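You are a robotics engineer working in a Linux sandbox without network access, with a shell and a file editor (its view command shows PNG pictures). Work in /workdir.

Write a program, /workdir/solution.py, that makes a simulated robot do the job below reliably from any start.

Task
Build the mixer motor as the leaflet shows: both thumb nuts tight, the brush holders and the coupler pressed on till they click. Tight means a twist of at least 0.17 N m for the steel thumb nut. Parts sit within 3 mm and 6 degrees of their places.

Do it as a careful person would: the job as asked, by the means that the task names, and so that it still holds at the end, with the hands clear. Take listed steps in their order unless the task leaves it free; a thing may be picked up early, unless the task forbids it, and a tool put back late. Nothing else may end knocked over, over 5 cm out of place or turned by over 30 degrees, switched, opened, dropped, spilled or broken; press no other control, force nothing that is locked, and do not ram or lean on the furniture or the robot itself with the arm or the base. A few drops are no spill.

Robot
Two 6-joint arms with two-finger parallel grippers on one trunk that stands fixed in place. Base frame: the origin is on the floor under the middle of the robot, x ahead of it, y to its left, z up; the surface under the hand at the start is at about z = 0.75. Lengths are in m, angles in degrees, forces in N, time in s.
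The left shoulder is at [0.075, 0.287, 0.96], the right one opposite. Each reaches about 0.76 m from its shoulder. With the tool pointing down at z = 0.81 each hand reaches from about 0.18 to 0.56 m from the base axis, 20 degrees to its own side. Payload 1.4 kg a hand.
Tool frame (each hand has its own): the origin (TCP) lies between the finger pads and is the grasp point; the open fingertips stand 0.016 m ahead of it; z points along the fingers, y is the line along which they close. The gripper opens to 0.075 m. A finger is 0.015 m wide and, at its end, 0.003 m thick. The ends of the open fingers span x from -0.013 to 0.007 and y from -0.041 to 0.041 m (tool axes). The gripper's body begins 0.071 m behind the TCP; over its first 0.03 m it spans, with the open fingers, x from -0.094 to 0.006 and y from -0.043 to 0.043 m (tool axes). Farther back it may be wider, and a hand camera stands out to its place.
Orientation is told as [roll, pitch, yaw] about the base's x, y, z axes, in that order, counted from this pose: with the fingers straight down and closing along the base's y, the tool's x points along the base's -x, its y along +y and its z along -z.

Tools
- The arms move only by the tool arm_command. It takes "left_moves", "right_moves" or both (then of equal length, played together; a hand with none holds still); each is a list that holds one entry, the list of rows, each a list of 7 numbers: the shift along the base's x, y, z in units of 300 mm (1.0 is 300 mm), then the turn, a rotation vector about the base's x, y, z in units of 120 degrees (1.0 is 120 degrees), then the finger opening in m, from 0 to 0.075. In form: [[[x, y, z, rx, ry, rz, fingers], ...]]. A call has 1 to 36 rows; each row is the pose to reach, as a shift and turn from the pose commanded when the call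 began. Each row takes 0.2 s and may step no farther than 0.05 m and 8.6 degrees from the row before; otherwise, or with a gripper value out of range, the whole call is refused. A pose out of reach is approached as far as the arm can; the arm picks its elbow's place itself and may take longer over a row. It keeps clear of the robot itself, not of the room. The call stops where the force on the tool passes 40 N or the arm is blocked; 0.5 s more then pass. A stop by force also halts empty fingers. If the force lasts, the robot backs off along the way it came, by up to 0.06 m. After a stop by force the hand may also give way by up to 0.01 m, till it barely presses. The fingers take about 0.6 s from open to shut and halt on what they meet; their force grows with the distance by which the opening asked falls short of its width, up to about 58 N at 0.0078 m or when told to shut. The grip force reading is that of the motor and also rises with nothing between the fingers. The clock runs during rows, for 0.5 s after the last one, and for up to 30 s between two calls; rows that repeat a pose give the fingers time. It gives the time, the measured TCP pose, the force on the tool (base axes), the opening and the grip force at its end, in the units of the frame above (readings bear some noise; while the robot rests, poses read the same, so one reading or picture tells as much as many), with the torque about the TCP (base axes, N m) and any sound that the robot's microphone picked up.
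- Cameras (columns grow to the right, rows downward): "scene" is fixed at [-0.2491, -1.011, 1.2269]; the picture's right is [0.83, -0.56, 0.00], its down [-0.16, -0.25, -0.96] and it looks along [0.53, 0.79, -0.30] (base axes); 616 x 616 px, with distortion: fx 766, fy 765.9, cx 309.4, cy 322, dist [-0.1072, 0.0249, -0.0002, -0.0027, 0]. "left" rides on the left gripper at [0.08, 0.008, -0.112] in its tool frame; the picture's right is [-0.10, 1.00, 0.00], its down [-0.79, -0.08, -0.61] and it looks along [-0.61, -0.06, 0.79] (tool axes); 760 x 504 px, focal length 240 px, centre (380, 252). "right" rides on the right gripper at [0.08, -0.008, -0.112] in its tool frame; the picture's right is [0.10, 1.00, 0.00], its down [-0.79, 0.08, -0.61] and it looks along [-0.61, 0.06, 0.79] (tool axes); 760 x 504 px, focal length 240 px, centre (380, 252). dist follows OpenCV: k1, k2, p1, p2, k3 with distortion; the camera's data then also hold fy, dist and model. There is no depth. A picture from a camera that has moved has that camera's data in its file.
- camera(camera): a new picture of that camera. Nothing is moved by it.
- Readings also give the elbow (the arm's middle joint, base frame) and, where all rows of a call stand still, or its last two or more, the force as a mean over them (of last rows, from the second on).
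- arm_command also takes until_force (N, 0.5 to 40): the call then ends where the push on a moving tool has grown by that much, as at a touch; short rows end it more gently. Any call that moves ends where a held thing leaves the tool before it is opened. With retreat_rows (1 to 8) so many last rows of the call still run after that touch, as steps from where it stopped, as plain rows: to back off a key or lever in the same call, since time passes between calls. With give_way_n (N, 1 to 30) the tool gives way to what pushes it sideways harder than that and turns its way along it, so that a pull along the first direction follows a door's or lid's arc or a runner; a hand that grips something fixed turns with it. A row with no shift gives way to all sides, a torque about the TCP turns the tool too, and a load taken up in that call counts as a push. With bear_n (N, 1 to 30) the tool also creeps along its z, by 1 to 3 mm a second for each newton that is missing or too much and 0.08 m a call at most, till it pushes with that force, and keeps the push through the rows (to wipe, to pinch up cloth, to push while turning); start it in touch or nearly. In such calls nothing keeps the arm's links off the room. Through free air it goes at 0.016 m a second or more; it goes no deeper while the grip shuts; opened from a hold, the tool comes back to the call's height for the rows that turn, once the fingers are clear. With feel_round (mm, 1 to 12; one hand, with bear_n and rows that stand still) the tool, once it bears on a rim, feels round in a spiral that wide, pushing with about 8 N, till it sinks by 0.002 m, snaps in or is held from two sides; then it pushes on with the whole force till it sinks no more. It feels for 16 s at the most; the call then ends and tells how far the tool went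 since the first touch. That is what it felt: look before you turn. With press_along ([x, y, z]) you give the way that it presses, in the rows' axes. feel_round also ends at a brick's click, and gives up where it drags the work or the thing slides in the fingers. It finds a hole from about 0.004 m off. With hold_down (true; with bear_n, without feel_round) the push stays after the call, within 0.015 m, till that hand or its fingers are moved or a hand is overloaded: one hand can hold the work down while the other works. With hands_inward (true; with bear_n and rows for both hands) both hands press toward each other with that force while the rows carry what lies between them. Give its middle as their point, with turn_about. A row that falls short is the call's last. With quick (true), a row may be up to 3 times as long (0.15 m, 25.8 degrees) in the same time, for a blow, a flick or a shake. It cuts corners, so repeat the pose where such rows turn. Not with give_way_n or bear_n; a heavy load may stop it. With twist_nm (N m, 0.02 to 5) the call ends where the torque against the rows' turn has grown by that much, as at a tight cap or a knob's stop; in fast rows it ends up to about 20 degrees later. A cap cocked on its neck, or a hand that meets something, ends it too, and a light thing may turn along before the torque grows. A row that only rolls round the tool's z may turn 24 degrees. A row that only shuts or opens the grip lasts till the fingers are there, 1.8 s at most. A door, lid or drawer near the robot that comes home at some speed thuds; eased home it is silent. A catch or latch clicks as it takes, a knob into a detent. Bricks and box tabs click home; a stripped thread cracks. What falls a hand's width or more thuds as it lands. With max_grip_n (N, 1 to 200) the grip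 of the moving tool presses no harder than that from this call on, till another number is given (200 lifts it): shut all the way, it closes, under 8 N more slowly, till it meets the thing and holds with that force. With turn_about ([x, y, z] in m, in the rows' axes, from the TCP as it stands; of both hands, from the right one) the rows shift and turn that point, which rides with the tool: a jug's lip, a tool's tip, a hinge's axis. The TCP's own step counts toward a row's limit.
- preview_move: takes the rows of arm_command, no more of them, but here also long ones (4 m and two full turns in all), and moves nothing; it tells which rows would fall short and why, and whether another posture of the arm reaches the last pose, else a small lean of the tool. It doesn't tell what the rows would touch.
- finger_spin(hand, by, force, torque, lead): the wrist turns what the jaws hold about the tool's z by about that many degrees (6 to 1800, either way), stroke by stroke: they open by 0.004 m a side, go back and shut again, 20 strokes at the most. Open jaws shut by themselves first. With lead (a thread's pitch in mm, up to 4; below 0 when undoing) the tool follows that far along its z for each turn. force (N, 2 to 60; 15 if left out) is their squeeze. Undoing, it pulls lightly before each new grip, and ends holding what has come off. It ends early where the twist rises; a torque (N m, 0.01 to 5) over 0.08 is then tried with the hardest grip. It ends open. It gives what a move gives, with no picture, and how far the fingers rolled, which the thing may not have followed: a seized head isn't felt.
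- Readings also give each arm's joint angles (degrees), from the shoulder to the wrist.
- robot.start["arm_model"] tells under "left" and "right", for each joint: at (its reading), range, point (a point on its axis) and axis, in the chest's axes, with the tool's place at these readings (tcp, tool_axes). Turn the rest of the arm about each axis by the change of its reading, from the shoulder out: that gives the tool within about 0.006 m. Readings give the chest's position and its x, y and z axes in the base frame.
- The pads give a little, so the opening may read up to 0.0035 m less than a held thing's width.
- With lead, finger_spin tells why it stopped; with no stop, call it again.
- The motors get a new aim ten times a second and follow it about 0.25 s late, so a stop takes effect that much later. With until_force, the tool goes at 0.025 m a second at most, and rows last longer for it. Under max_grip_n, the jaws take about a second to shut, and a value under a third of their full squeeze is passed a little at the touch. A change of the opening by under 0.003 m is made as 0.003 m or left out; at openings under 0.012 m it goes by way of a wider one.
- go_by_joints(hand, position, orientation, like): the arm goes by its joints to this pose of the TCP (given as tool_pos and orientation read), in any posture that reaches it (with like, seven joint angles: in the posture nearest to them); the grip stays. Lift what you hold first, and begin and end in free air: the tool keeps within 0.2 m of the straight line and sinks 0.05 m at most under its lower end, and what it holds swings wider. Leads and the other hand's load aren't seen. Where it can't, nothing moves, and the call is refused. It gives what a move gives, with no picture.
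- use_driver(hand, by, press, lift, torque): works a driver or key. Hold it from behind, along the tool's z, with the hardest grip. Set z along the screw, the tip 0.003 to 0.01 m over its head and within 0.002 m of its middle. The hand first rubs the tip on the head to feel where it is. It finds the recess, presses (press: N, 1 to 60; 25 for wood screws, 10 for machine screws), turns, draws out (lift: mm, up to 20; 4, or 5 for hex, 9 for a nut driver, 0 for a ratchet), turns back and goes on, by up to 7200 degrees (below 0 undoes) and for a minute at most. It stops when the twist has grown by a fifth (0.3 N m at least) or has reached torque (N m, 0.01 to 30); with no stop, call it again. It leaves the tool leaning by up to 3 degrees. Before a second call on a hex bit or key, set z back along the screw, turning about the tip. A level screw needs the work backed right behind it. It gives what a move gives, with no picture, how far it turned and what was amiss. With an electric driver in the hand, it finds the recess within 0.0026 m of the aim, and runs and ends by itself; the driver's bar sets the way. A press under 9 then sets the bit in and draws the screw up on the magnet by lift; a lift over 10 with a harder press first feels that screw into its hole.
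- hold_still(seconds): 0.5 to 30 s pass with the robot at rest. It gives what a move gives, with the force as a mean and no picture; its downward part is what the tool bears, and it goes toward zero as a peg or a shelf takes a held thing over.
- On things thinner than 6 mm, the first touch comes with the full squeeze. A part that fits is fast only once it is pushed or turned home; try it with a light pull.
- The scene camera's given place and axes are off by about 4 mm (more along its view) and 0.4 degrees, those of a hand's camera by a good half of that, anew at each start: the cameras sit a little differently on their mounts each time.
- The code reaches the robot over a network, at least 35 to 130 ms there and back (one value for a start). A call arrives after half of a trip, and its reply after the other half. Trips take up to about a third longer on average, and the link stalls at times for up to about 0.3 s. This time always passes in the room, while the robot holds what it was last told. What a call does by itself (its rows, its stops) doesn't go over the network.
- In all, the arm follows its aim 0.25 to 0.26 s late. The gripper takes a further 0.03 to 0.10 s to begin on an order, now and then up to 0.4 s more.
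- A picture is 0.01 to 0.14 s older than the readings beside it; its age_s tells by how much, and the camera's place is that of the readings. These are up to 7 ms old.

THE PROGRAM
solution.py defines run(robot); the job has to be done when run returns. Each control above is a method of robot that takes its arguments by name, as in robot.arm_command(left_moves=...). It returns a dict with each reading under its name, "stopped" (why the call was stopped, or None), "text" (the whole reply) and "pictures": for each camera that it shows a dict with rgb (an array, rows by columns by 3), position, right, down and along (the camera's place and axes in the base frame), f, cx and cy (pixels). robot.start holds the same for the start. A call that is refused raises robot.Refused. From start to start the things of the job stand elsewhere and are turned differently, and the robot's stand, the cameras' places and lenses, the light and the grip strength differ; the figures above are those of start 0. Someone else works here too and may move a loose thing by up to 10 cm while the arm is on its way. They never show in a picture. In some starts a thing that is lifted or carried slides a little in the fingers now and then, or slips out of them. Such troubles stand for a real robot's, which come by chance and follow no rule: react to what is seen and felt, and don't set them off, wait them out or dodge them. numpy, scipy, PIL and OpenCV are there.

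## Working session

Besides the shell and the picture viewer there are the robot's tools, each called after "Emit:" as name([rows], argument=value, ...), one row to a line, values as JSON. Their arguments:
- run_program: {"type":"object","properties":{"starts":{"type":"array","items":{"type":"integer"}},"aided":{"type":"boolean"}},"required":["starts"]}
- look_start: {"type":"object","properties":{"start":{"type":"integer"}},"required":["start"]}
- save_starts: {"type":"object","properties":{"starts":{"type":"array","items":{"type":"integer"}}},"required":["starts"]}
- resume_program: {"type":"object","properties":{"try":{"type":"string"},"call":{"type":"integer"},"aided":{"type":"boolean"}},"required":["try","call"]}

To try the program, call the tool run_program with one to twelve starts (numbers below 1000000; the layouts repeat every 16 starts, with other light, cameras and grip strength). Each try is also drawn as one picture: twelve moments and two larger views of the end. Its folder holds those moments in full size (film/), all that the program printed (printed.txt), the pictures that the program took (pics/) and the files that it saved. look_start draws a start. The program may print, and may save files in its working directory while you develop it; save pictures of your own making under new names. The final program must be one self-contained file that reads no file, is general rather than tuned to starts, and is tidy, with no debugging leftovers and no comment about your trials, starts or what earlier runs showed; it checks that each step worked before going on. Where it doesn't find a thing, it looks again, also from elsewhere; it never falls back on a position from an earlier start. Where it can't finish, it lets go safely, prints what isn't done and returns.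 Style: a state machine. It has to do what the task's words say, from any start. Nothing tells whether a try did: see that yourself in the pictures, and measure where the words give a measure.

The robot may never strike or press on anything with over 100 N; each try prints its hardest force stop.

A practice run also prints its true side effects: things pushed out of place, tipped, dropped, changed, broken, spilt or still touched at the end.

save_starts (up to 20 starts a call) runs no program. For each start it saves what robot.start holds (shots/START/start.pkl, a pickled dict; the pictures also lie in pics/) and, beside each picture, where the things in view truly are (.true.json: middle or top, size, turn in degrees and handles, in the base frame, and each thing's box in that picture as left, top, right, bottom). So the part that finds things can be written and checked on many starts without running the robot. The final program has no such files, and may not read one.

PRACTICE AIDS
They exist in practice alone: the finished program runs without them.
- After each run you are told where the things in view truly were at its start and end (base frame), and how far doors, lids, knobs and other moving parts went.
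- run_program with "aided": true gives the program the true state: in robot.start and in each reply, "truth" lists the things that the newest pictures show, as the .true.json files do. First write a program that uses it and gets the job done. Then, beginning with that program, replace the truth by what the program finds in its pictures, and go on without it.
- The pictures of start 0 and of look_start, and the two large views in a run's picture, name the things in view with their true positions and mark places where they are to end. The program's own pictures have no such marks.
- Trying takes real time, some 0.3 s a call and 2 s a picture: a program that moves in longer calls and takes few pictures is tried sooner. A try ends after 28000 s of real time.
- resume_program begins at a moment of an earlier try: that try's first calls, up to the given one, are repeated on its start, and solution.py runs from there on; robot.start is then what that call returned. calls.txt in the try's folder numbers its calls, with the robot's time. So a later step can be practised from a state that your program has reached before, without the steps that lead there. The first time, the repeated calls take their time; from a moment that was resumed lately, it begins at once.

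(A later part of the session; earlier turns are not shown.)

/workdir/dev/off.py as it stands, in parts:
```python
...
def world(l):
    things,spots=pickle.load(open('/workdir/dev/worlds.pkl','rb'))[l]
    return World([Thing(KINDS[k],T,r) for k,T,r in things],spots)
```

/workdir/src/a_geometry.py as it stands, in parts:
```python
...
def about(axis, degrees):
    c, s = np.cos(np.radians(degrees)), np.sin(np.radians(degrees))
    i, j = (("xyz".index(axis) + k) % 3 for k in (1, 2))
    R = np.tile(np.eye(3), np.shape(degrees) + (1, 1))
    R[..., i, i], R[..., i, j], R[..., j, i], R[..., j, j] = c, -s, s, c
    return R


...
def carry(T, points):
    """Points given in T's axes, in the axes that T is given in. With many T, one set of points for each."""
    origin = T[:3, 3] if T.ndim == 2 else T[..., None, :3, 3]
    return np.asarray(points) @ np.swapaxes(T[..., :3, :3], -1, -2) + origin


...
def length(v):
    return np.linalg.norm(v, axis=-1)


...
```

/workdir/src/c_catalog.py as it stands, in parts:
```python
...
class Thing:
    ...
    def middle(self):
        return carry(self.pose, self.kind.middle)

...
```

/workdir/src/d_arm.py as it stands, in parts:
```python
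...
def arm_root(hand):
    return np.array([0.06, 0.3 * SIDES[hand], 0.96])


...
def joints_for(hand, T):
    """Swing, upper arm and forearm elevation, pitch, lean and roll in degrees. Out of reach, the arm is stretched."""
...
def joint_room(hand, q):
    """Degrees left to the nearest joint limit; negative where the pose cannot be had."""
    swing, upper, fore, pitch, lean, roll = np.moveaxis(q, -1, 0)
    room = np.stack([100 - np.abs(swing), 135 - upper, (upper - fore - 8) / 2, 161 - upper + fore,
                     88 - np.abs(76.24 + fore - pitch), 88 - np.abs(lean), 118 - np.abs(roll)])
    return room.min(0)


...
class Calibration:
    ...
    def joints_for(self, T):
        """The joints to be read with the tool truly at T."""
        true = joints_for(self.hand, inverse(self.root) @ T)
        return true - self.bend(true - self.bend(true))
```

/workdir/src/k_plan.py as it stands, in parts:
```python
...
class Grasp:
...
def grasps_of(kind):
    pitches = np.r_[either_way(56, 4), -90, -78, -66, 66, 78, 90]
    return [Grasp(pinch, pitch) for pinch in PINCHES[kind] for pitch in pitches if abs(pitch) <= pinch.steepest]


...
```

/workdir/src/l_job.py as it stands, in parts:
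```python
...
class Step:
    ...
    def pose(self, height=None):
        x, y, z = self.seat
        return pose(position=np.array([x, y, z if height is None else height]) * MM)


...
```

```bash
cd /workdir; cat src/l_*.py
```

```text
# ---------------------------------------------------------------- the leaflet's steps

@dataclass(eq=False)
class Step:
    kind: Kind
    seat: tuple             # where the part's origin belongs, in mm in the frame's axes
    gates: tuple            # its heights where it has to find a hole or a pin
    release: float = 0      # how far over the seat it may be let go

    def pose(self, height=None):
        x, y, z = self.seat
        return pose(position=np.array([x, y, z if height is None else height]) * MM)


SHAFT_TOP = 142
STAGES = [
    [Step(BEARING, (0, 0, 19), (24,), release=2)],
    [Step(HOLDER, (0, side * SOCKET_Y, 21), (30,)) for side in (1, -1)],
    [Step(BRASS, (side * STUD_X, 0, 14), (STUD_TOP,)) for side in (1, -1)],
    [Step(STATOR, (0, 0, 45.7), (STUD_TOP - 6.3,))],
    [Step(ARMATURE, (0, 0, 19), (80, 44, 29))],
    [Step(BLUE, (side * STUD_X, 0, 72), (STUD_TOP,)) for side in (1, -1)],
    [Step(BRIDGE, (0, 0, 92), (SHAFT_TOP, STUD_TOP))],
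    [Step(NUT, (side * STUD_X, 0, 99), (STUD_TOP,), release=4) for side in (1, -1)],
    [Step(BEARING, (0, 0, 99), (SHAFT_TOP, 105), release=2)],
    [Step(FAN, (0, 0, 109), (SHAFT_TOP,))],
    [Step(COUPLER, (0, 0, 127), (SHAFT_TOP,))],
]

# x, y (to the hand's own side), yaw, pitch and lean of the tool for the first look round
SURVEY = [(0.30, 0.34, 0, 0, 0), (0.45, 0.36, 0, 25, 0), (0.42, 0.44, -75, 5, 0), (0.36, 0.26, 0, 5, 25),
          (0.43, 0.26, -85, 0, 0), (0.45, 0.20, 0, 25, 0), (0.41, 0.08, -95, 5, 10), (0.43, 0.03, -10, 25, 0),
          (0.30, 0.08, -20, 0, 0), (0.38, 0.13, 55, 5, -10), (0.43, 0.30, 75, 0, -10), (0.36, 0.30, 10, 10, -25)]
AS_SEEN = np.array([20, 20, 1.5, 0.25, 0.25, 20])      # as ON_BENCH, with the camera's error
IN_HAND = np.array([0.6, 0.4, 0.6, 0.3, 1.0, 0.3])      # how far a held part may have shifted, in the tool's axes


def survey_pose(hand, x, y, yaw, pitch, lean, height=0.93):
    side = SIDES[hand]
    return pose(tool_axes(side * yaw, pitch, side * lean), [x, side * y, height])


def parking(hand):
    return survey_pose(hand, 0.24, 0.45, 30, 0, 0, 1.0)


def hover_rise(thing):
    """How far over its grasp the hand stops to look at a thing on the bench."""
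    return min(thing.skin[:, 2].max() - BENCH, 0.038) + 0.016


class State(Enum):
    SURVEY = auto()
    PLAN = auto()
    FIND = auto()
    PICK = auto()
    SET_DOWN = auto()
    FIT = auto()
    PRESS = auto()
    TIGHTEN = auto()
    CHECK = auto()
    RECOVER = auto()
    FINISH = auto()
    END = auto()


class Job:
    """The state machine: each state is a method that returns the next state."""

    def __init__(self, robot):
        self.robot = robot
        self.calibrations = {name: Calibration(name) for name in SIDES}
        self.hands = {name: Hand(robot, name, self.calibrations) for name in SIDES}
        self.hand = None        # the one that is not parked
        self.world = self.move = self.step = self.spin = None
        self.stages = [list(stage) for stage in STAGES]
        self.state = State.SURVEY

    def advance(self):
        self.state = getattr(self, self.state.name.lower())()

    # ------------------------------------------------------------ getting about

    def travel(self, goal):
        hand = self.hand
        bulk = Bulk(max(hand.width, hand.opening), hand.load)
        tools = route(hand.name, hand.tool, goal, self.world.cloud(), bulk)
        hand.follow(list(hand.calibration.joints_for(tools)))

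    def use(self, name):
        if self.hand is not None and self.hand.name != name:
            self.travel(parking(self.hand.name))
        self.hand = self.hands[name]
        return self.hand

    # ------------------------------------------------------------ states

    def survey(self):
        views = []
        for hand in self.hands.values():
            if hand.read[2, 3] < 0.95:
                hand.glide(shifted(hand.tool, (0.96 - hand.read[2, 3]) * UP), 0.03)
        for name, hand in self.hands.items():
            hand.opening = 0.03
            hand.follow([joints_for(name, parking(name))])
        for name, hand in self.hands.items():
            for place in SURVEY:
                hand.follow([joints_for(name, survey_pose(name, *place))], 0.045)
                views.append(hand.look())
            hand.follow([joints_for(name, parking(name))])
        spots, equations = calibrate_by_spots(views, self.calibrations)
        things = search([kind for kind in KINDS for _ in range(kind.count)], views, [])
        calibrate_by_things(views, self.calibrations, things, equations)
        self.world = World(things, spots)
        return State.PLAN

    def stops_for(self, thing):
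        """Places on the bench where the thing may be put down to be gripped anew."""
        kind, cloud = thing.kind, self.world.cloud(thing)
        spots = self.world.free_spots(thing)
        stops = []
        for tip, lift in {kind.rests[0] if not thing.turns else (0, 0), next(r for r in kind.rests if r[0] == thing.rest[0])}:
            rests = [(tip, lift)] if tip or not thing.rest[0] else [(tip + 5, lift + 0.6), (tip - 5, lift + 0.6)]
            yaws = np.arange(0, kind.period or 360, 30) if kind.period or tip else [0]
            yaws = np.arange(0, 360, 30) if tip or len(rests) > 1 else yaws
            for rest, yaw, spot in product(rests[:1], yaws, spots):
                stop = Thing(kind, kind.resting(rest, yaw, spot), (tip, lift))
                stops.append(Placement(stop, hover_rise(stop), PICK_GAP, 5 * MM, cloud))
        return stops

    def plan(self):
        self.stages = [stage for stage in self.stages if stage]
        if not self.stages:
            return State.FINISH
        world, moves = self.world, []
        for thing in (thing for thing in world.things if thing.kind is self.stages[0][0].kind):
            cloud = world.cloud(thing)
            goals = {Placement(Thing(step.kind, world.motor.pose @ step.pose(step.seat[2] + step.release)),
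                               (step.gates[0] + 14 - step.seat[2] - step.release) * MM, RELEASE_GAP, 0.5 * MM, cloud): step
                     for step in self.stages[0]}
            move = plan_move(Placement(thing, hover_rise(thing), PICK_GAP, 3 * MM, cloud), list(goals), lambda: self.stops_for(thing))
            if move:
                moves.append((move, goals.get(move.target)))
        if not moves:
            return State.FINISH
        self.move, self.step = min(moves, key=lambda pair: pair[0].cost)
        return State.PICK

    def pick(self):
        move, hand, thing = self.move, self.use(self.move.hand), self.move.source.thing
        tool = move.source.tool_for(move.choice, hand.tool)
        on_thing, others = inverse(thing.pose) @ tool, self.world.everything(thing)
        self.travel(shifted(tool, move.source.rise * UP))
        if relocate(thing, [hand.look()], others, 8) < FOUND:
            return State.FIND
        hand.opening = min(move.grasp.width + 2 * PICK_GAP, WIDEST)
        tool = thing.pose @ on_thing
        hand.arrive(shifted(tool, (move.source.rise - 0.008) * UP), 2 * MM, 2)
        hand.glide(shifted(tool, 0.004 * UP), 0.01)
        hand.arrive(tool)
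        hand.set_fingers(max(move.grasp.width - 9 * MM, 0))
        view = hand.look()
        relocate(thing, [view], others, 3)
        self.world.things.remove(thing)
        hand.load = Thing(thing.kind, inverse(view.tool) @ thing.pose @ on_thing @ inverse(move.grasp.tool))
        hand.glide(shifted(tool, move.source.rise * UP))
        return State.FIT if self.step else State.SET_DOWN

    def target_pose(self):
        move = self.move
        return move.target.tool_for(move.choice, self.hand.tool) @ inverse(move.grasp.tool)

    def see_load(self, view):
        hand = self.hand
        held = Thing(hand.load.kind, view.tool @ hand.load.pose)
        seen = sightings(held, [view], self.world.everything())
        match = refine(held, seen, IN_HAND, axes=view.tool[:3, :3]) if seen else 0
        hand.load.pose = inverse(view.tool) @ held.pose
        return match

    def see_motor(self, view, others=()):
        motor, others = self.world.motor, list(others) + self.world.things
        relocate(motor, [view], others, 4)
        return refine(motor, sightings(motor, [view], others), AS_SEEN, (2, 1.5, 1.5), motor.settled)

    def set_down(self):
        hand, target, place = self.hand, self.move.target, self.target_pose()
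        self.travel(shifted(place @ inverse(hand.load.pose), target.rise * UP))
        self.see_load(hand.look())
        tool = place @ inverse(hand.load.pose)
        for height in (target.rise - 0.012, 0.012, 0.004, 0.0, -0.0015):
            hand.glide(shifted(tool, height * UP))
        hand.set_fingers(self.move.grasp.width + 2 * PICK_GAP)
        hand.load = None
        hand.glide(shifted(tool, target.rise * UP))
        thing = Thing(target.thing.kind, target.thing.settled, target.thing.rest)
        if relocate(thing, [hand.look()], self.world.everything(), 8) < FOUND:
            return State.FIND
        self.world.things.append(thing)
        return State.PLAN

    def tool_at(self, height):
        """The tool's pose with the held part at this height over its seat's place."""
        return self.world.motor.pose @ self.step.pose(height) @ self.spin @ inverse(self.hand.load.pose)

    def height(self):
        return (inverse(self.world.motor.pose) @ self.hand.held.pose)[2, 3] / MM

    def see_work(self):
        view = self.hand.look()
        self.see_load(view)
        self.see_motor(view, [self.hand.held])

    def fit(self):
        hand, step = self.hand, self.step
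        self.spin = pose((inverse(self.world.motor.pose) @ self.target_pose())[:3, :3])
        if step.kind is NUT:
            self.spin = pose(about("z", self.stroke()[0]))
        self.travel(self.tool_at(step.gates[0] + 16))
        bottom = step.seat[2] + step.release
        for gate in step.gates:
            for radius in (1.5, 2.5, 3.5, 3.5, 4.5):
                if gate == step.gates[0]:
                    hand.arrive(self.tool_at(gate + 7), 1.5 * MM, 4)
                else:
                    hand.work_to(self.tool_at(gate + 5), pace=5 * MM)
                self.see_work()
                hand.work_to(self.tool_at(max(gate - 8, bottom - 4)), radius * MM, linger=5)
                if step.kind is HOLDER or step.kind is NUT or self.height() < max(gate - 4, bottom + 1):
                    break
            else:
                raise Setback("it does not go in")
        if step.kind in (HOLDER, COUPLER):
            return State.PRESS
        if step.kind is NUT:
            return State.TIGHTEN
        if self.height() > bottom + 1:
            hand.work_to(self.tool_at(bottom - 2), pace=5 * MM, linger=1)
        self.see_work()
        return State.CHECK

    def press(self):
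        hand, step = self.hand, self.step
        clicks = hand.clicks
        hand.work_to(self.tool_at(step.seat[2] - 6), 2 * MM, 2 * MM, 2)
        for depth in range(12, 70, 8):
            hand.work_to(self.tool_at(step.seat[2] - depth), pace=3 * MM)
            if hand.clicks > clicks or hand.force[2] > 30:
                break
        hand.work_to(self.tool_at(self.height() + 1), pace=6 * MM)
        self.see_work()
        return State.CHECK if hand.clicks > clicks else State.FIT

    def round_stud(self, yaws):
        return self.world.motor.pose @ self.step.pose() @ pose(about("z", yaws)) @ self.move.grasp.tool

    def stroke(self):
        """The angles of the longest clockwise turn that the hand has room for round a stud."""
        yaws = -np.arange(0, 720, 3.4)
        tools, cloud = self.round_stud(yaws), self.world.cloud()
        room = bulk_at(35).clearance(tools, cloud[cloud[:, 2] > BENCH + STUD_TOP * MM])
        free = (joint_room(self.hand.name, joints_for(self.hand.name, tools)) > 10) & (room > 4 * MM)
        return max((part[1:] for part in np.split(yaws, np.flatnonzero(~free))), key=len)[::2]

    def tighten(self):
        hand, yaws = self.hand, self.stroke()
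        lift = hand.lag[2]

        def wind(angles, rise, **options):
            return hand.send(shifted(hand.as_read(self.round_stud(angles)), np.multiply.outer(rise, UP)), **options)

        rise = self.height() * MM - self.step.seat[2] * MM
        for turned in np.arange(0, 3600, yaws[0] - yaws[-1]):
            press = 4 * MM * (yaws[1:] > yaws[-3])
            if not wind(yaws[1:], rise + lift - press, twist_nm=0.2):
                for _ in range(8):
                    hand.send(np.array([nudged(hand.command, np.r_[0, 0, 0, 0, 0, -5] * STEP)] * 4))
                    print('twist', hand.twist)
                    if hand.twist > 0.31:
                        return State.CHECK
            rise = 0
            hand.set_fingers(35 * MM)
            wind(yaws[::-1], lift)
            lift += 0.5 * gap(hand.tool, self.round_stud(yaws[0]))[2]
            print('lift', lift, gap(hand.tool, self.round_stud(yaws[0])) / STEP)
            hand.set_fingers(16 * MM)
        raise Setback("the nut does not tighten")

    def check(self):
        hand, step = self.hand, self.step
        hand.set_fingers(self.move.grasp.width + 2 * RELEASE_GAP)
        hand.load = None
        hand.glide(shifted(hand.tool, min(self.move.target.rise, 0.06) * UP))
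        view = hand.look()
        self.world.fitted.append(Thing(step.kind, step.pose()))
        self.world.rebuild()
        self.stages[0].remove(step)
        return State.PLAN

    def finish(self):
        return State.END


def run(robot):
    job = Job(robot)
    while job.state is not State.END:
        job.advance()
```

```bash
cd /workdir; cat dev/harness.py dev/cfg.py dev/off.py dev/t6.py dev/ed.py dev/build.py dev/mkworlds.py; cat solution.py
```

```text
# dev harness: logs, checkpoints, truth comparison. solution.py stub: from harness import run
import sys,os,time,re,glob,traceback,io; sys.path.insert(0,'/workdir/dev')
os.environ['OMP_NUM_THREADS']='1';os.environ['OPENBLAS_NUM_THREADS']='1'
import lib,build,pickle; build.load(globals())
np.set_printoptions(suppress=True,precision=2,linewidth=200);cv2.setNumThreads(1)
NAMES={'motor frame':FRAME,'ball bearing':BEARING,'long brass pillar':BRASS,'short blue pillar':BLUE,'stator':STATOR,'armature':ARMATURE,'bearing bridge':BRIDGE,'cooling fan':FAN,'brush holder':HOLDER,'steel thumb nut':NUT,'black coupler':COUPLER,'peg board':BOARD}
STD=('left_','right_','chest','t:')
class Proxy:
    def __init__(s,robot): s.r=robot;s.start=robot.start;s.Refused=robot.Refused;s.n=0;s.truth={};s.t=0;s.job=None;s.last=None;s.log=[]
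    def __getattr__(s,name):
        def call(**k):
            r=getattr(s.r,name)(**k);s.n+=1;s.last=r;s.t=r.get('t',s.t)
            if r.get('truth'): s.truth=r['truth']
            extra=[l for l in r['text'].split('\n') if l.strip() and not l.startswith(STD)]
            if name!='camera' and (r.get('stopped') or name!='arm_command' or any('joints allow' not in l for l in extra)): print('   #%d'%s.n,name,{a:b for a,b in k.items() if 'moves' not in a},r.get('stopped'),[l[:400] for l in extra if 'joints allow' not in l])
            return r
        return call
def ident(o):
    if isinstance(o,Proxy): return 'robot'
    if isinstance(o,Kind) and o in KINDS: return 'K%d'%KINDS.index(o)
    if isinstance(o,Step):
        for i,st in enumerate(STAGES):
            if o in st: return 'S%d,%d'%(i,st.index(o))
class P(pickle.Pickler):
    def persistent_id(s,o): return ident(o)
def load_job(f,robot):
    class U(pickle.Unpickler):
        def persistent_load(s,i): return robot if i=='robot' else KINDS[int(i[1:])] if i[0]=='K' else STAGES[int(i[1:].split(',')[0])][int(i.split(',')[1])]
        def find_class(s,m,n): return globals()[n] if m in('harness','__main__','off') else super().find_class(m,n)
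    return U(open(f,'rb')).load()
def truth_in_frame(R,kinds=None):
    f=[t for t in R.truth if t['name']=='motor frame']
    if not f: return 'no frame in view'
    f=f[0];F=pose(about('z',f['yaw']),[*f['centre'][:2],.75]);out=[]
    for t in R.truth:
        p=carry(inverse(F),np.array(t['centre']))*1e3
        if t is not f and abs(p[0])<62 and abs(p[1])<45 and (kinds is None or NAMES.get(t['name']) in kinds): out.append('%s (%.1f %.1f z0 %.1f) t%s y%d'%(t['name'].split()[-1],p[0],p[1],p[2]-t['size'][2]*500,t['tilt'],wrap(t['yaw']-f['yaw'])))
    return 'frame %s %s t%s: '%(f['centre'][:2],f['yaw'],f['tilt'])+'; '.join(out)
def wrapm(cls,name,after):
    f=getattr(cls,name)
    def g(self,*a,**k):
        b=after(self,None,a,k,None,True);r=f(self,*a,**k);after(self,r,a,k,b,False);return r
    setattr(cls,name,g)
def install(R):
    def send(h,r,a,k,b,pre):
        if pre: return (h.command.copy(),h.read.copy())
        R.log.append(dict(n=R.n,t=R.t,hand=h.name,c0=b[0],r0=b[1],rows=np.array(a[0][-3:]),c=h.command,r=h.read,F=h.force,w=h.width,load=h.load.kind.name if h.load else None,state=R.job.state.name))
    wrapm(Hand,'send',send)
    def feel(h,r,a,k,b,pre):
        if not pre: print('   #%d work'%R.n,a[1:],'at',(inverse(R.job.world.motor.pose)@h.held.pose)[:3,3]*1e3 if h.load else h.tool[2,3]*1e3-750,'miss',gap(h.tool,a[0])/STEP,'F',h.force)
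    wrapm(Hand,'work_to',feel)
    def arr(h,r,a,k,b,pre):
        if not pre: print('   #%d arrive miss'%R.n,gap(h.tool,a[0])/STEP)
    wrapm(Hand,'arrive',arr)
    def fing(h,r,a,k,b,pre):
        if not pre: print('   #%d fingers %.1f -> %.1f'%(R.n,a[0]*1e3,h.width*1e3),R.last[h.name+'_finger_force'])
    wrapm(Hand,'set_fingers',fing)
    def look(h,v,a,k,b,pre):
        if pre: return
        v.n=R.n;R.view=v;os.makedirs('v',exist_ok=True)
        pickle.dump(dict(png=cv2.imencode('.png',v.rgb)[1],f=v.focal,hand=v.hand,joints=v.joints,opening=v.opening,cal=h.calibration.values,truth=R.truth,state=R.job.state.name),open('v/%04d.pkl'%R.n,'wb'))
    wrapm(Hand,'look',look)
    def load(j,r,a,k,b,pre):
        if pre: return j.hand.load.pose.copy()
        H=j.hand.held;tr=[t for t in R.truth if NAMES.get(t['name']) is H.kind];e=min([(np.array(t['centre'])-H.middle)*1e3 for t in tr],key=length) if tr else None
        print('   #%d load match %.2f'%(R.n,r),'shift',gap(b,j.hand.load.pose)/STEP,'truth-est',e)
    wrapm(Job,'see_load',load)
    def mot(j,r,a,k,b,pre):
        if pre: return j.world.motor.pose.copy()
        tr=[t for t in R.truth if t['name']=='motor frame'];print('   #%d motor match %.2f'%(R.n,r),'shift',gap(b,j.world.motor.pose)/STEP,'part at',j.hand.load and (inverse(j.world.motor.pose)@j.hand.held.pose)[:3,3]*1e3,j.hand.load and truth_in_frame(R,[j.hand.load.kind]).split(':')[-1])
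    wrapm(Job,'see_motor',mot)
def show(job,R,tag='',kinds=None,look=True):
    h=job.hand;F=h.force;txt=[l[:300] for l in h.text.split('\n') if l.strip() and not l.startswith(STD) and 'joints allow' not in l]
    if look: h.look()
    p=carry(inverse(job.world.motor.pose),h.held.pose[:3,3] if h.load else h.tool[:3,3])*1e3
    print('#%d %s'%(R.n,tag),'est',p,'cmd-read',gap(h.read,h.command)/STEP,'F',F,'w %.1f'%(h.width*1e3),truth_in_frame(R,kinds))
def run(robot):
    out=sys.stdout;sys.stdout=open('out.txt','w',buffering=1);R=Proxy(robot);cfg={}
    exec(open('/workdir/dev/cfg.py').read(),globals(),cfg);globals().update(cfg)
    start=int(os.getcwd().split('start')[-1].split('_')[0].split('/')[0]);job=None
    if robot.start.get('t',0)>0 or 't' not in robot.start:
        f=cfg['RESUME'];f=f[start] if isinstance(f,dict) else f;later=f[2:];f=glob.glob('/workdir/runs/%s_start%d/ck/%04d_*'%(f[0],start,f[1]));f=max(f,key=os.path.getmtime);job=load_job(f,R);R.n=int(os.path.basename(f).split('_')[0]);print('resumed',f)
        if job.world: job.world.rebuild()
        if later:
            R.n=later[0]
            for h in job.hands.values(): h.note(robot.start);h.forget_command()
    else: job=Job(R)
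    R.job=job;install(R);os.makedirs('ck',exist_ok=True);t0=time.time()
    try:
        while job.state is not State.END:
            st=job.state;m=job.move
            if m is not None:
                for p in (m.source,m.target): p.cloud=None
            with open('ck/%04d_%s.pkl'%(R.n,st.name),'wb') as f: P(f).dump(job)
            print('== #%d %s t=%.0f real=%.0f cpu=%.0f'%(R.n,st.name,R.t,time.time()-t0,time.process_time()),'%s %s pitch %d turn %d cost %.1f -> %s'%(m.source.thing.kind.name,m.hand,m.grasp.pitch,m.grasp.pinch.turn,m.cost,job.step.seat if job.step else (m.target.thing.middle,m.target.thing.rest)) if st is State.PICK else '')
            if cfg.get('hook') and cfg['hook'](job,R): break
            job.advance()
            if st.name in('CHECK','TIGHTEN') and R.truth: print('   TRUTH',truth_in_frame(R))
    except Exception: traceback.print_exc(file=sys.stdout);print(traceback.format_exc()[-600:],file=out)
    pickle.dump(R.log,open('moves.pkl','wb'));print('end',job.state,'left',sum(map(len,job.stages)),'t',R.t,'calls',R.n,'real',round(time.time()-t0),file=out)
def hook(job,R):
    if job.state.name=='PLAN':
        import resource
        T={}
        for f in sorted(glob.glob('v/*.pkl')):
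            for t in pickle.load(open(f,'rb'))['truth']:
                if t['name'] in NAMES: T[(t['name'],tuple(t['centre']))]=t
        E=[]
        for t in T.values():
            k=NAMES[t['name']];d=min([length((u.middle-t['centre'])[:2])*1e3 for u in job.world.everything() if u.kind is k]+[999]);E.append(d)
            if d>2: print('MISS',t['name'],t['centre'],d)
        print('found',len(job.world.everything()),'of',len(T),'median %.1f max %.1f'%(np.median(E),max(E)),'MB',resource.getrusage(0).ru_maxrss//1024)
        return True
import sys,os,time; sys.path.insert(0,'/workdir/dev')
os.environ['OMP_NUM_THREADS']='1';os.environ['OPENBLAS_NUM_THREADS']='1'
import lib,build,pickle; build.load(globals())
np.set_printoptions(suppress=True,precision=2,linewidth=200);cv2.setNumThreads(1)
NAMES={'motor frame':FRAME,'ball bearing':BEARING,'long brass pillar':BRASS,'short blue pillar':BLUE,'stator':STATOR,'armature':ARMATURE,'bearing bridge':BRIDGE,'cooling fan':FAN,'brush holder':HOLDER,'steel thumb nut':NUT,'black coupler':COUPLER,'peg board':BOARD}
def true_thing(t):
    k=NAMES[t['name']];R=about('z',t['yaw'])
    if k is HOLDER and t['tilt']>45: R=R@about('y',-90)
    T=pose(R,np.array(t['centre'])-R@k.middle);rest=(0,8 if T[2,3]>.755 else 0)
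    if k is HOLDER and t['tilt']>45: T=T@pose(about('z',180));rest=k.rests[0]
    return Thing(k,T,rest)
def mkview(l,cal):
    h=l['cam'];T=pose(lib.rpy2R(l['read'][h+'_orientation']),l['read'][h+'_tool_pos']);v=View(l['pic'],cal[h],joints_for(h,T),l['read'][h+'_width']);v.tag=l['tag'];v.truth=l['truth'];return v
def survey(s,cached=True):
    dn=f'/workdir/runs/008_start{s}' if isinstance(s,int) else s;L=lib.load_log(dn);cal={h:Calibration(h) for h in SIDES}
    V=[mkview(l,cal) for l in L if l['tag']=='survey'];f=dn+'/cal.pkl'
    if cached and os.path.exists(f):
        vals,cams,spots=pickle.load(open(f,'rb'));cal={h:Calibration(h,vals[h]) for h in SIDES}
        for v,c in zip(V,cams): v.camera=c;v.mount=cal[v.hand].mount
    else:
        spots,eq=calibrate_by_spots(V,cal);F=search([k for k in KINDS for i in range(k.count)],V,[]);calibrate_by_things(V,cal,F,eq);print('found',len(F));pickle.dump(({h:c.values for h,c in cal.items()},[v.camera for v in V],spots),open(f,'wb'))
    tr={(t['name'],tuple(t['centre'])):t for l in L for t in l['truth'] or [] if t['name'] in NAMES}
    return L,V,cal,spots,[true_thing(t) for t in tr.values()]
def draw(v,things,c,half=.04,n=300,others=()):
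    p=dict(rgb=v.rgb,f=v.focal,cx=v.centre[0]+.5,cy=v.centre[1]+.5);c=np.asarray(c);im=lib.look_at(p,c,half,n,v.camera)
    z=unit(c-v.eye);ex=unit(np.cross(z,UP));ey=np.cross(z,ex)
    for t in things:
        X=carry(t.pose,t.kind.shape.outline(carry(inverse(t.pose),v.eye))[0]);X=X[~v.behind(X,[o for o in list(things)+list(others) if o is not t])];d=X-v.eye;d=d/(d@z)[:,None]*length(c-v.eye)
        for u in np.c_[d@ex,d@ey]/half*n/2+n/2: cv2.circle(im,tuple((u*16).astype(int)),12,(0,255,0),-1,16,4)
    return im
STARTS=(1,4,7,12,13,14,15)
import glob
def ld(run,n,start=None):
    d=glob.glob('/workdir/runs/%s_start%s'%(run,'*' if start is None else start))[0];p=pickle.load(open(d+'/v/%04d.pkl'%n,'rb'))
    v=View(dict(rgb=cv2.imdecode(p['png'],1),f=p['f'],cx=380,cy=252),Calibration(p['hand'],p['cal']),p['joints'],p['opening']);v.truth=p['truth'];v.n=n;return v
def ldjob(run,n,start=None):
    d=glob.glob('/workdir/runs/%s_start%s'%(run,'*' if start is None else start))[0]
    f=max((f for f in glob.glob(d+'/ck/*') if int(os.path.basename(f)[:4])<=n),key=os.path.getmtime)
    class U(pickle.Unpickler):
        def persistent_load(s,i): return None if i=='robot' else KINDS[int(i[1:])] if i[0]=='K' else STAGES[int(i[1:].split(',')[0])][int(i.split(',')[1])]
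        def find_class(s,m,n): return globals()[n] if m in('harness','__main__','off') else super().find_class(m,n)
    j=U(open(f,'rb')).load()
    if j.world: j.world.rebuild()
    return j
def save(f,ims,cols=3):
    ims=list(ims);ims+=[np.zeros_like(ims[0])]*(-len(ims)%cols)
    cv2.imwrite(f,np.vstack([np.hstack(ims[i:i+cols]) for i in range(0,len(ims),cols)]))
def topview(W,extra=(),S=1000):
    im=np.full((int(.75*S),int(1.3*S),3),255,np.uint8);px=lambda p:(int((.65-p[1])*S),int((.85-p[0])*S))
    for x in np.arange(.1,.85,.1): cv2.line(im,px((x,-.65)),px((x,.65)),(225,225,225));cv2.putText(im,'%.1f'%x,px((x,.64)),0,.4,0)
    for y in np.arange(-.6,.65,.1): cv2.line(im,px((.1,y)),px((.85,y)),(225,225,225));cv2.putText(im,'%.1f'%y,px((.11,y)),0,.4,0)
    C=W.cloud()
    for p in C[np.argsort(C[:,2])]: cv2.circle(im,px(p),1,tuple(int(c) for c in cv2.applyColorMap(np.uint8([[np.clip((p[2]-.75)/.15*255,0,255)]]),cv2.COLORMAP_JET)[0,0]),-1)
    for t in W.things: cv2.putText(im,t.kind.name[:5],px(t.middle+[.015,-.012,0]),0,.4,0)
    for P in extra:
        for p in P: cv2.circle(im,px(p),2,(255,0,255),-1)
    return im
class Rb: start={f'{h}_{k}':v for h in SIDES for k,v in dict(orientation=[0,0,0],tool_pos=[.3,SIDES[h]*.3,1],width=.07,wrist_force=[0,0,0],torque=[0,0,0]).items()}
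def world(l):
    things,spots=pickle.load(open('/workdir/dev/worlds.pkl','rb'))[l]
    return World([Thing(KINDS[k],T,r) for k,T,r in things],spots)
from off import *
for s in map(int,sys.argv[1:]):
    j=Job(Rb);j.world=W=world(s);out=[]
    while True:
        st=j.plan()
        if st is not State.PICK:
            if not j.stages: break
            out.append(j.stages[0][0].kind.name[:5]+' FAIL');step=j.stages[0].pop();W.fitted.append(Thing(step.kind,step.pose()));W.rebuild();W.things.remove([t for t in W.things if t.kind is step.kind][0]);continue
        m=j.move;t=m.source.thing;out.append('%s %s%d %.0f%s'%(t.kind.name[:5],m.hand[0],m.grasp.pitch,m.cost,'' if j.step else '>'))
        W.things.remove(t)
        if j.step: W.fitted.append(Thing(t.kind,j.step.pose()));W.rebuild();j.stages[0].remove(j.step)
        else: u=m.target.thing;W.things.append(Thing(u.kind,u.settled,u.rest))
        if len(out)>40: break
    print(s,' | '.join(out),flush=True)
def sub(f,a,b):
    f='/workdir/'+f;s=open(f).read();assert s.count(a)==1,(f,a,s.count(a));open(f,'w').write(s.replace(a,b,1))
import glob,sys
def source(): return ''.join(open(f).read() for f in sorted(glob.glob('/workdir/src/*.py')))
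def load(ns):
    for f in sorted(glob.glob('/workdir/src/*.py')): exec(compile(open(f).read(),f,'exec'),ns)
if __name__=='__main__': open('/workdir/solution.py','w').write(source())
from off import *
out={}
for run,s in [('025',s) for s in(16,19,21,22,24,25,26,27)]+[('017',s) for s in(2,7,13)]+[('008',s) for s in(1,4,12,14,15)]:
    if run=='008':
        L=lib.load_log(f'/workdir/runs/008_start{s}');cal={h:Calibration(h) for h in SIDES};V=[mkview(l,cal) for l in L if l['tag']=='survey']
    else:
        cal={h:Calibration(h) for h in SIDES};V=[ld(run,int(os.path.basename(f)[:4]),s) for f in sorted(glob.glob(f'/workdir/runs/{run}_start{s}/v/*'))[:24]]
    spots,eq=calibrate_by_spots(V,cal);F=search([k for k in KINDS for i in range(k.count)],V,[]);calibrate_by_things(V,cal,F,eq)
    out[s%16]=([(KINDS.index(t.kind),t.pose,t.rest) for t in F],spots);print(s,len(F),flush=True)
pickle.dump(out,open('worlds.pkl','wb'))
import sys; sys.path.insert(0,'/workdir/dev')
from harness import run
```

```bash
cd /workdir; ls runs | tr '\n' ' '; for r in runs/01[89]_start13 runs/02[0-4]_start13; do echo $r; grep '^==' $r/out.txt | cut -c1-150; done 2>/dev/null | head -120
```

```text
002_start0 003_start2 004_start0 004_start2 005_start5 006_start0 006_start15 007_start15 008_start1 008_start12 008_start13 008_start14 008_start15 008_start4 008_start6 008_start7 009_start2 009_start7 010_start7 011_start2 012_start7 013_start7 014_start2 015_start2 016_start2 017_start13 017_start2 017_start7 018_start13 019_start13 020_start13 021_start13 022_start13 023_start13 024_start13 025_start16 025_start19 025_start21 025_start22 025_start24 025_start25 025_start26 025_start27 runs/018_start13
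== #204 FIT t=0 real=0 cpu=0 
== #213 CHECK t=332 real=15 cpu=1 
== #216 PLAN t=335 real=18 cpu=1 
== #216 PICK t=335 real=19 cpu=1 armature left pitch -4 turn 0 cost 0.3 -> (0, 0, 19)
== #228 FIT t=346 real=27 cpu=1 
== #243 CHECK t=369 real=48 cpu=2 
== #246 PLAN t=372 real=50 cpu=2 
== #246 PICK t=372 real=52 cpu=4 blue pillar left pitch 0 turn 0 cost 0.6 -> (40, 0, 72)
== #255 FIT t=384 real=61 cpu=4 
== #262 CHECK t=395 real=74 cpu=4 
== #265 PLAN t=398 real=77 cpu=4 
== #265 PICK t=398 real=78 cpu=5 blue pillar right pitch -8 turn 0 cost 1.2 -> (-40, 0, 72)
== #278 FIT t=413 real=89 cpu=5 
== #284 CHECK t=425 real=102 cpu=5 
== #287 PLAN t=428 real=105 cpu=5 
== #287 PICK t=428 real=105 cpu=5 bridge left pitch 0 turn 0 cost 0.1 -> (0, 0, 92)
== #296 FIT t=440 real=113 cpu=6 
== #306 CHECK t=462 real=135 cpu=6 
== #309 PLAN t=465 real=138 cpu=6 
== #309 PICK t=465 real=140 cpu=7 thumb nut left pitch 0 turn 0 cost 0.0 -> (-40, 0, 99)
== #311 FIND t=470 real=143 cpu=7 
runs/019_start13
== #309 PICK t=0 real=0 cpu=0 thumb nut left pitch 0 turn 0 cost 0.0 -> (-40, 0, 99)
== #317 FIT t=475 real=7 cpu=1 
== #324 TIGHTEN t=487 real=18 cpu=1 
runs/020_start13
== #324 TIGHTEN t=0 real=0 cpu=1 
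runs/021_start13
== #324 TIGHTEN t=0 real=0 cpu=0 
runs/022_start13
== #424 TIGHTEN t=0 real=0 cpu=1 
runs/023_start13
== #317 FIT t=0 real=0 cpu=1 
== #321 TIGHTEN t=486 real=12 cpu=1 
runs/024_start13
== #317 FIT t=0 real=0 cpu=0 
== #322 TIGHTEN t=487 real=13 cpu=1 
== #414 CHECK t=697 real=295 cpu=1 
== #417 PLAN t=699 real=298 cpu=1 
== #417 PICK t=699 real=298 cpu=2 thumb nut right pitch 28 turn 0 cost 3.0 -> (40, 0, 99)
== #426 FIT t=713 real=307 cpu=2 
== #431 TIGHTEN t=724 real=319 cpu=2 
== #889 CHECK t=1285 real=1258 cpu=4 
== #892 PLAN t=1287 real=1261 cpu=4 
== #892 PICK t=1287 real=1262 cpu=6 bearing left pitch 0 turn 0 cost 1.4 -> (0, 0, 99)
== #902 FIT t=1305 real=1272 cpu=6 
== #910 CHECK t=1322 real=1296 cpu=7 
== #913 PLAN t=1325 real=1303 cpu=7 
== #913 PICK t=1325 real=1303 cpu=7 fan left pitch 4 turn 0 cost 0.1 -> (0, 0, 109)
== #921 FIT t=1334 real=1310 cpu=7 
== #928 CHECK t=1346 real=1324 cpu=7 
== #931 PLAN t=1349 real=1327 cpu=7 
== #931 PICK t=1349 real=1328 cpu=8 coupler left pitch 0 turn 0 cost 0.8 -> (0, 0, 127)
== #939 FIT t=1359 real=1335 cpu=8 
== #944 PRESS t=1369 real=1345 cpu=8 
== #951 CHECK t=1378 real=1368 cpu=9 
== #954 PLAN t=1380 real=1370 cpu=9 
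== #954 FINISH t=1380 real=1370 cpu=9 
```

View /workdir/start0/pics/000_scene.png

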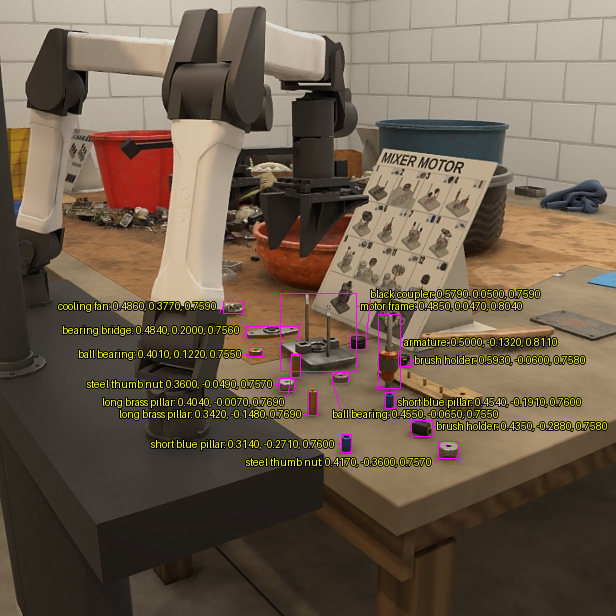

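```bash
cd /workdir/dev; grep -h '^==' ../runs/025_start*/out.txt | grep PLAN; cat > t14.py <<'E'
from off import *
g=[g for g in grasps_of(NUT)]
for d in np.arange(.28,.52,.02):
    out=[]
    for pitch in (0,4,8,12,20):
        G=Grasp(PINCHES[NUT][0],pitch);yaws=np.arange(-180,180,2.)
        T=pose(about('z',yaws),[.06+d,.3,.85])@G.tool
        out.append(int((joint_room('left',joints_for('left',T))>10).sum()*2))
    T=pose(about('z',yaws),[.06+d,.3,.75+.157])@Grasp(PINCHES[COUPLER][0],0).tool
    print('%.2f'%d,out,'coupler high',int((joint_room('left',joints_for('left',T))>5).sum()*2))
for l in range(16):
    W=world(l);a=[t for t in W.things if t.kind is ARMATURE][0];s=carry(W.motor.pose,[[.04,0,0],[-.04,0,0]])
    print(l,'arm',a.middle[:2],'studs',[min(length((p-arm_root(h))[:2]) for h in SIDES).round(2) for p in s],'area',W.area.ravel())
E
python3 t14.py
```

```text
== #52 PLAN t=83 real=125 cpu=22 
== #52 PLAN t=79 real=115 cpu=22 
== #52 PLAN t=82 real=119 cpu=22 
== #52 PLAN t=79 real=118 cpu=24 
== #52 PLAN t=80 real=127 cpu=21 
== #52 PLAN t=84 real=116 cpu=21 
== #52 PLAN t=83 real=127 cpu=22 
== #52 PLAN t=81 real=114 cpu=23 
0.28 [234, 230, 222, 218, 206] coupler high 242
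0.30 [234, 226, 222, 218, 206] coupler high 242
0.32 [230, 226, 222, 218, 206] coupler high 242
0.34 [230, 226, 222, 218, 206] coupler high 238
0.36 [230, 226, 222, 218, 210] coupler high 238
0.38 [230, 226, 222, 218, 210] coupler high 238
0.40 [230, 226, 222, 218, 210] coupler high 238
0.42 [226, 226, 222, 218, 210] coupler high 238
0.44 [226, 222, 222, 218, 210] coupler high 124
0.46 [144, 222, 222, 218, 206] coupler high 68
0.48 [76, 116, 222, 206, 186] coupler high 12
0.50 [24, 0, 0, 130, 166] coupler high 0
0 arm [ 0.5  -0.13] studs [np.float64(0.48), np.float64(0.51)] area [ 0.31 -0.36  0.59  0.38]
1 arm [ 0.47 -0.36] studs [np.float64(0.52), np.float64(0.57)] area [ 0.34 -0.4   0.62  0.38]
2 arm [ 0.37 -0.08] studs [np.float64(0.42), np.float64(0.46)] area [ 0.23 -0.36  0.49  0.37]
3 arm [ 0.32 -0.3 ] studs [np.float64(0.49), np.float64(0.46)] area [ 0.28 -0.41  0.56  0.32]
4 arm [ 0.37 -0.29] studs [np.float64(0.51), np.float64(0.47)] area [ 0.36 -0.34  0.61  0.28]
5 arm [ 0.47 -0.11] studs [np.float64(0.57), np.float64(0.49)] area [ 0.37 -0.28  0.66  0.48]
6 arm [ 0.43 -0.24] studs [np.float64(0.58), np.float64(0.62)] area [ 0.37 -0.26  0.64  0.41]
7 arm [ 0.31 -0.2 ] studs [np.float64(0.43), np.float64(0.35)] area [ 0.2  -0.47  0.45  0.31]
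8 arm [ 0.38 -0.11] studs [np.float64(0.48), np.float64(0.41)] area [ 0.27 -0.34  0.55  0.39]
9 arm [ 0.35 -0.2 ] studs [np.float64(0.52), np.float64(0.59)] area [ 0.34 -0.36  0.62  0.4 ]
10 arm [ 0.34 -0.27] studs [np.float64(0.55), np.float64(0.51)] area [ 0.34 -0.45  0.62  0.24]
11 arm [ 0.42 -0.27] studs [np.float64(0.54), np.float64(0.49)] area [ 0.28 -0.42  0.57  0.22]
12 arm [ 0.46 -0.27] studs [np.float64(0.55), np.float64(0.51)] area [ 0.34 -0.34  0.59  0.3 ]
13 arm [ 0.37 -0.06] studs [np.float64(0.4), np.float64(0.43)] area [ 0.21 -0.33  0.51  0.33]
14 arm [ 0.35 -0.15] studs [np.float64(0.51), np.float64(0.47)] area [ 0.34 -0.31  0.62  0.45]
15 arm [ 0.35 -0.02] studs [np.float64(0.28), np.float64(0.2)] area [ 0.27 -0.22  0.55  0.45]
```

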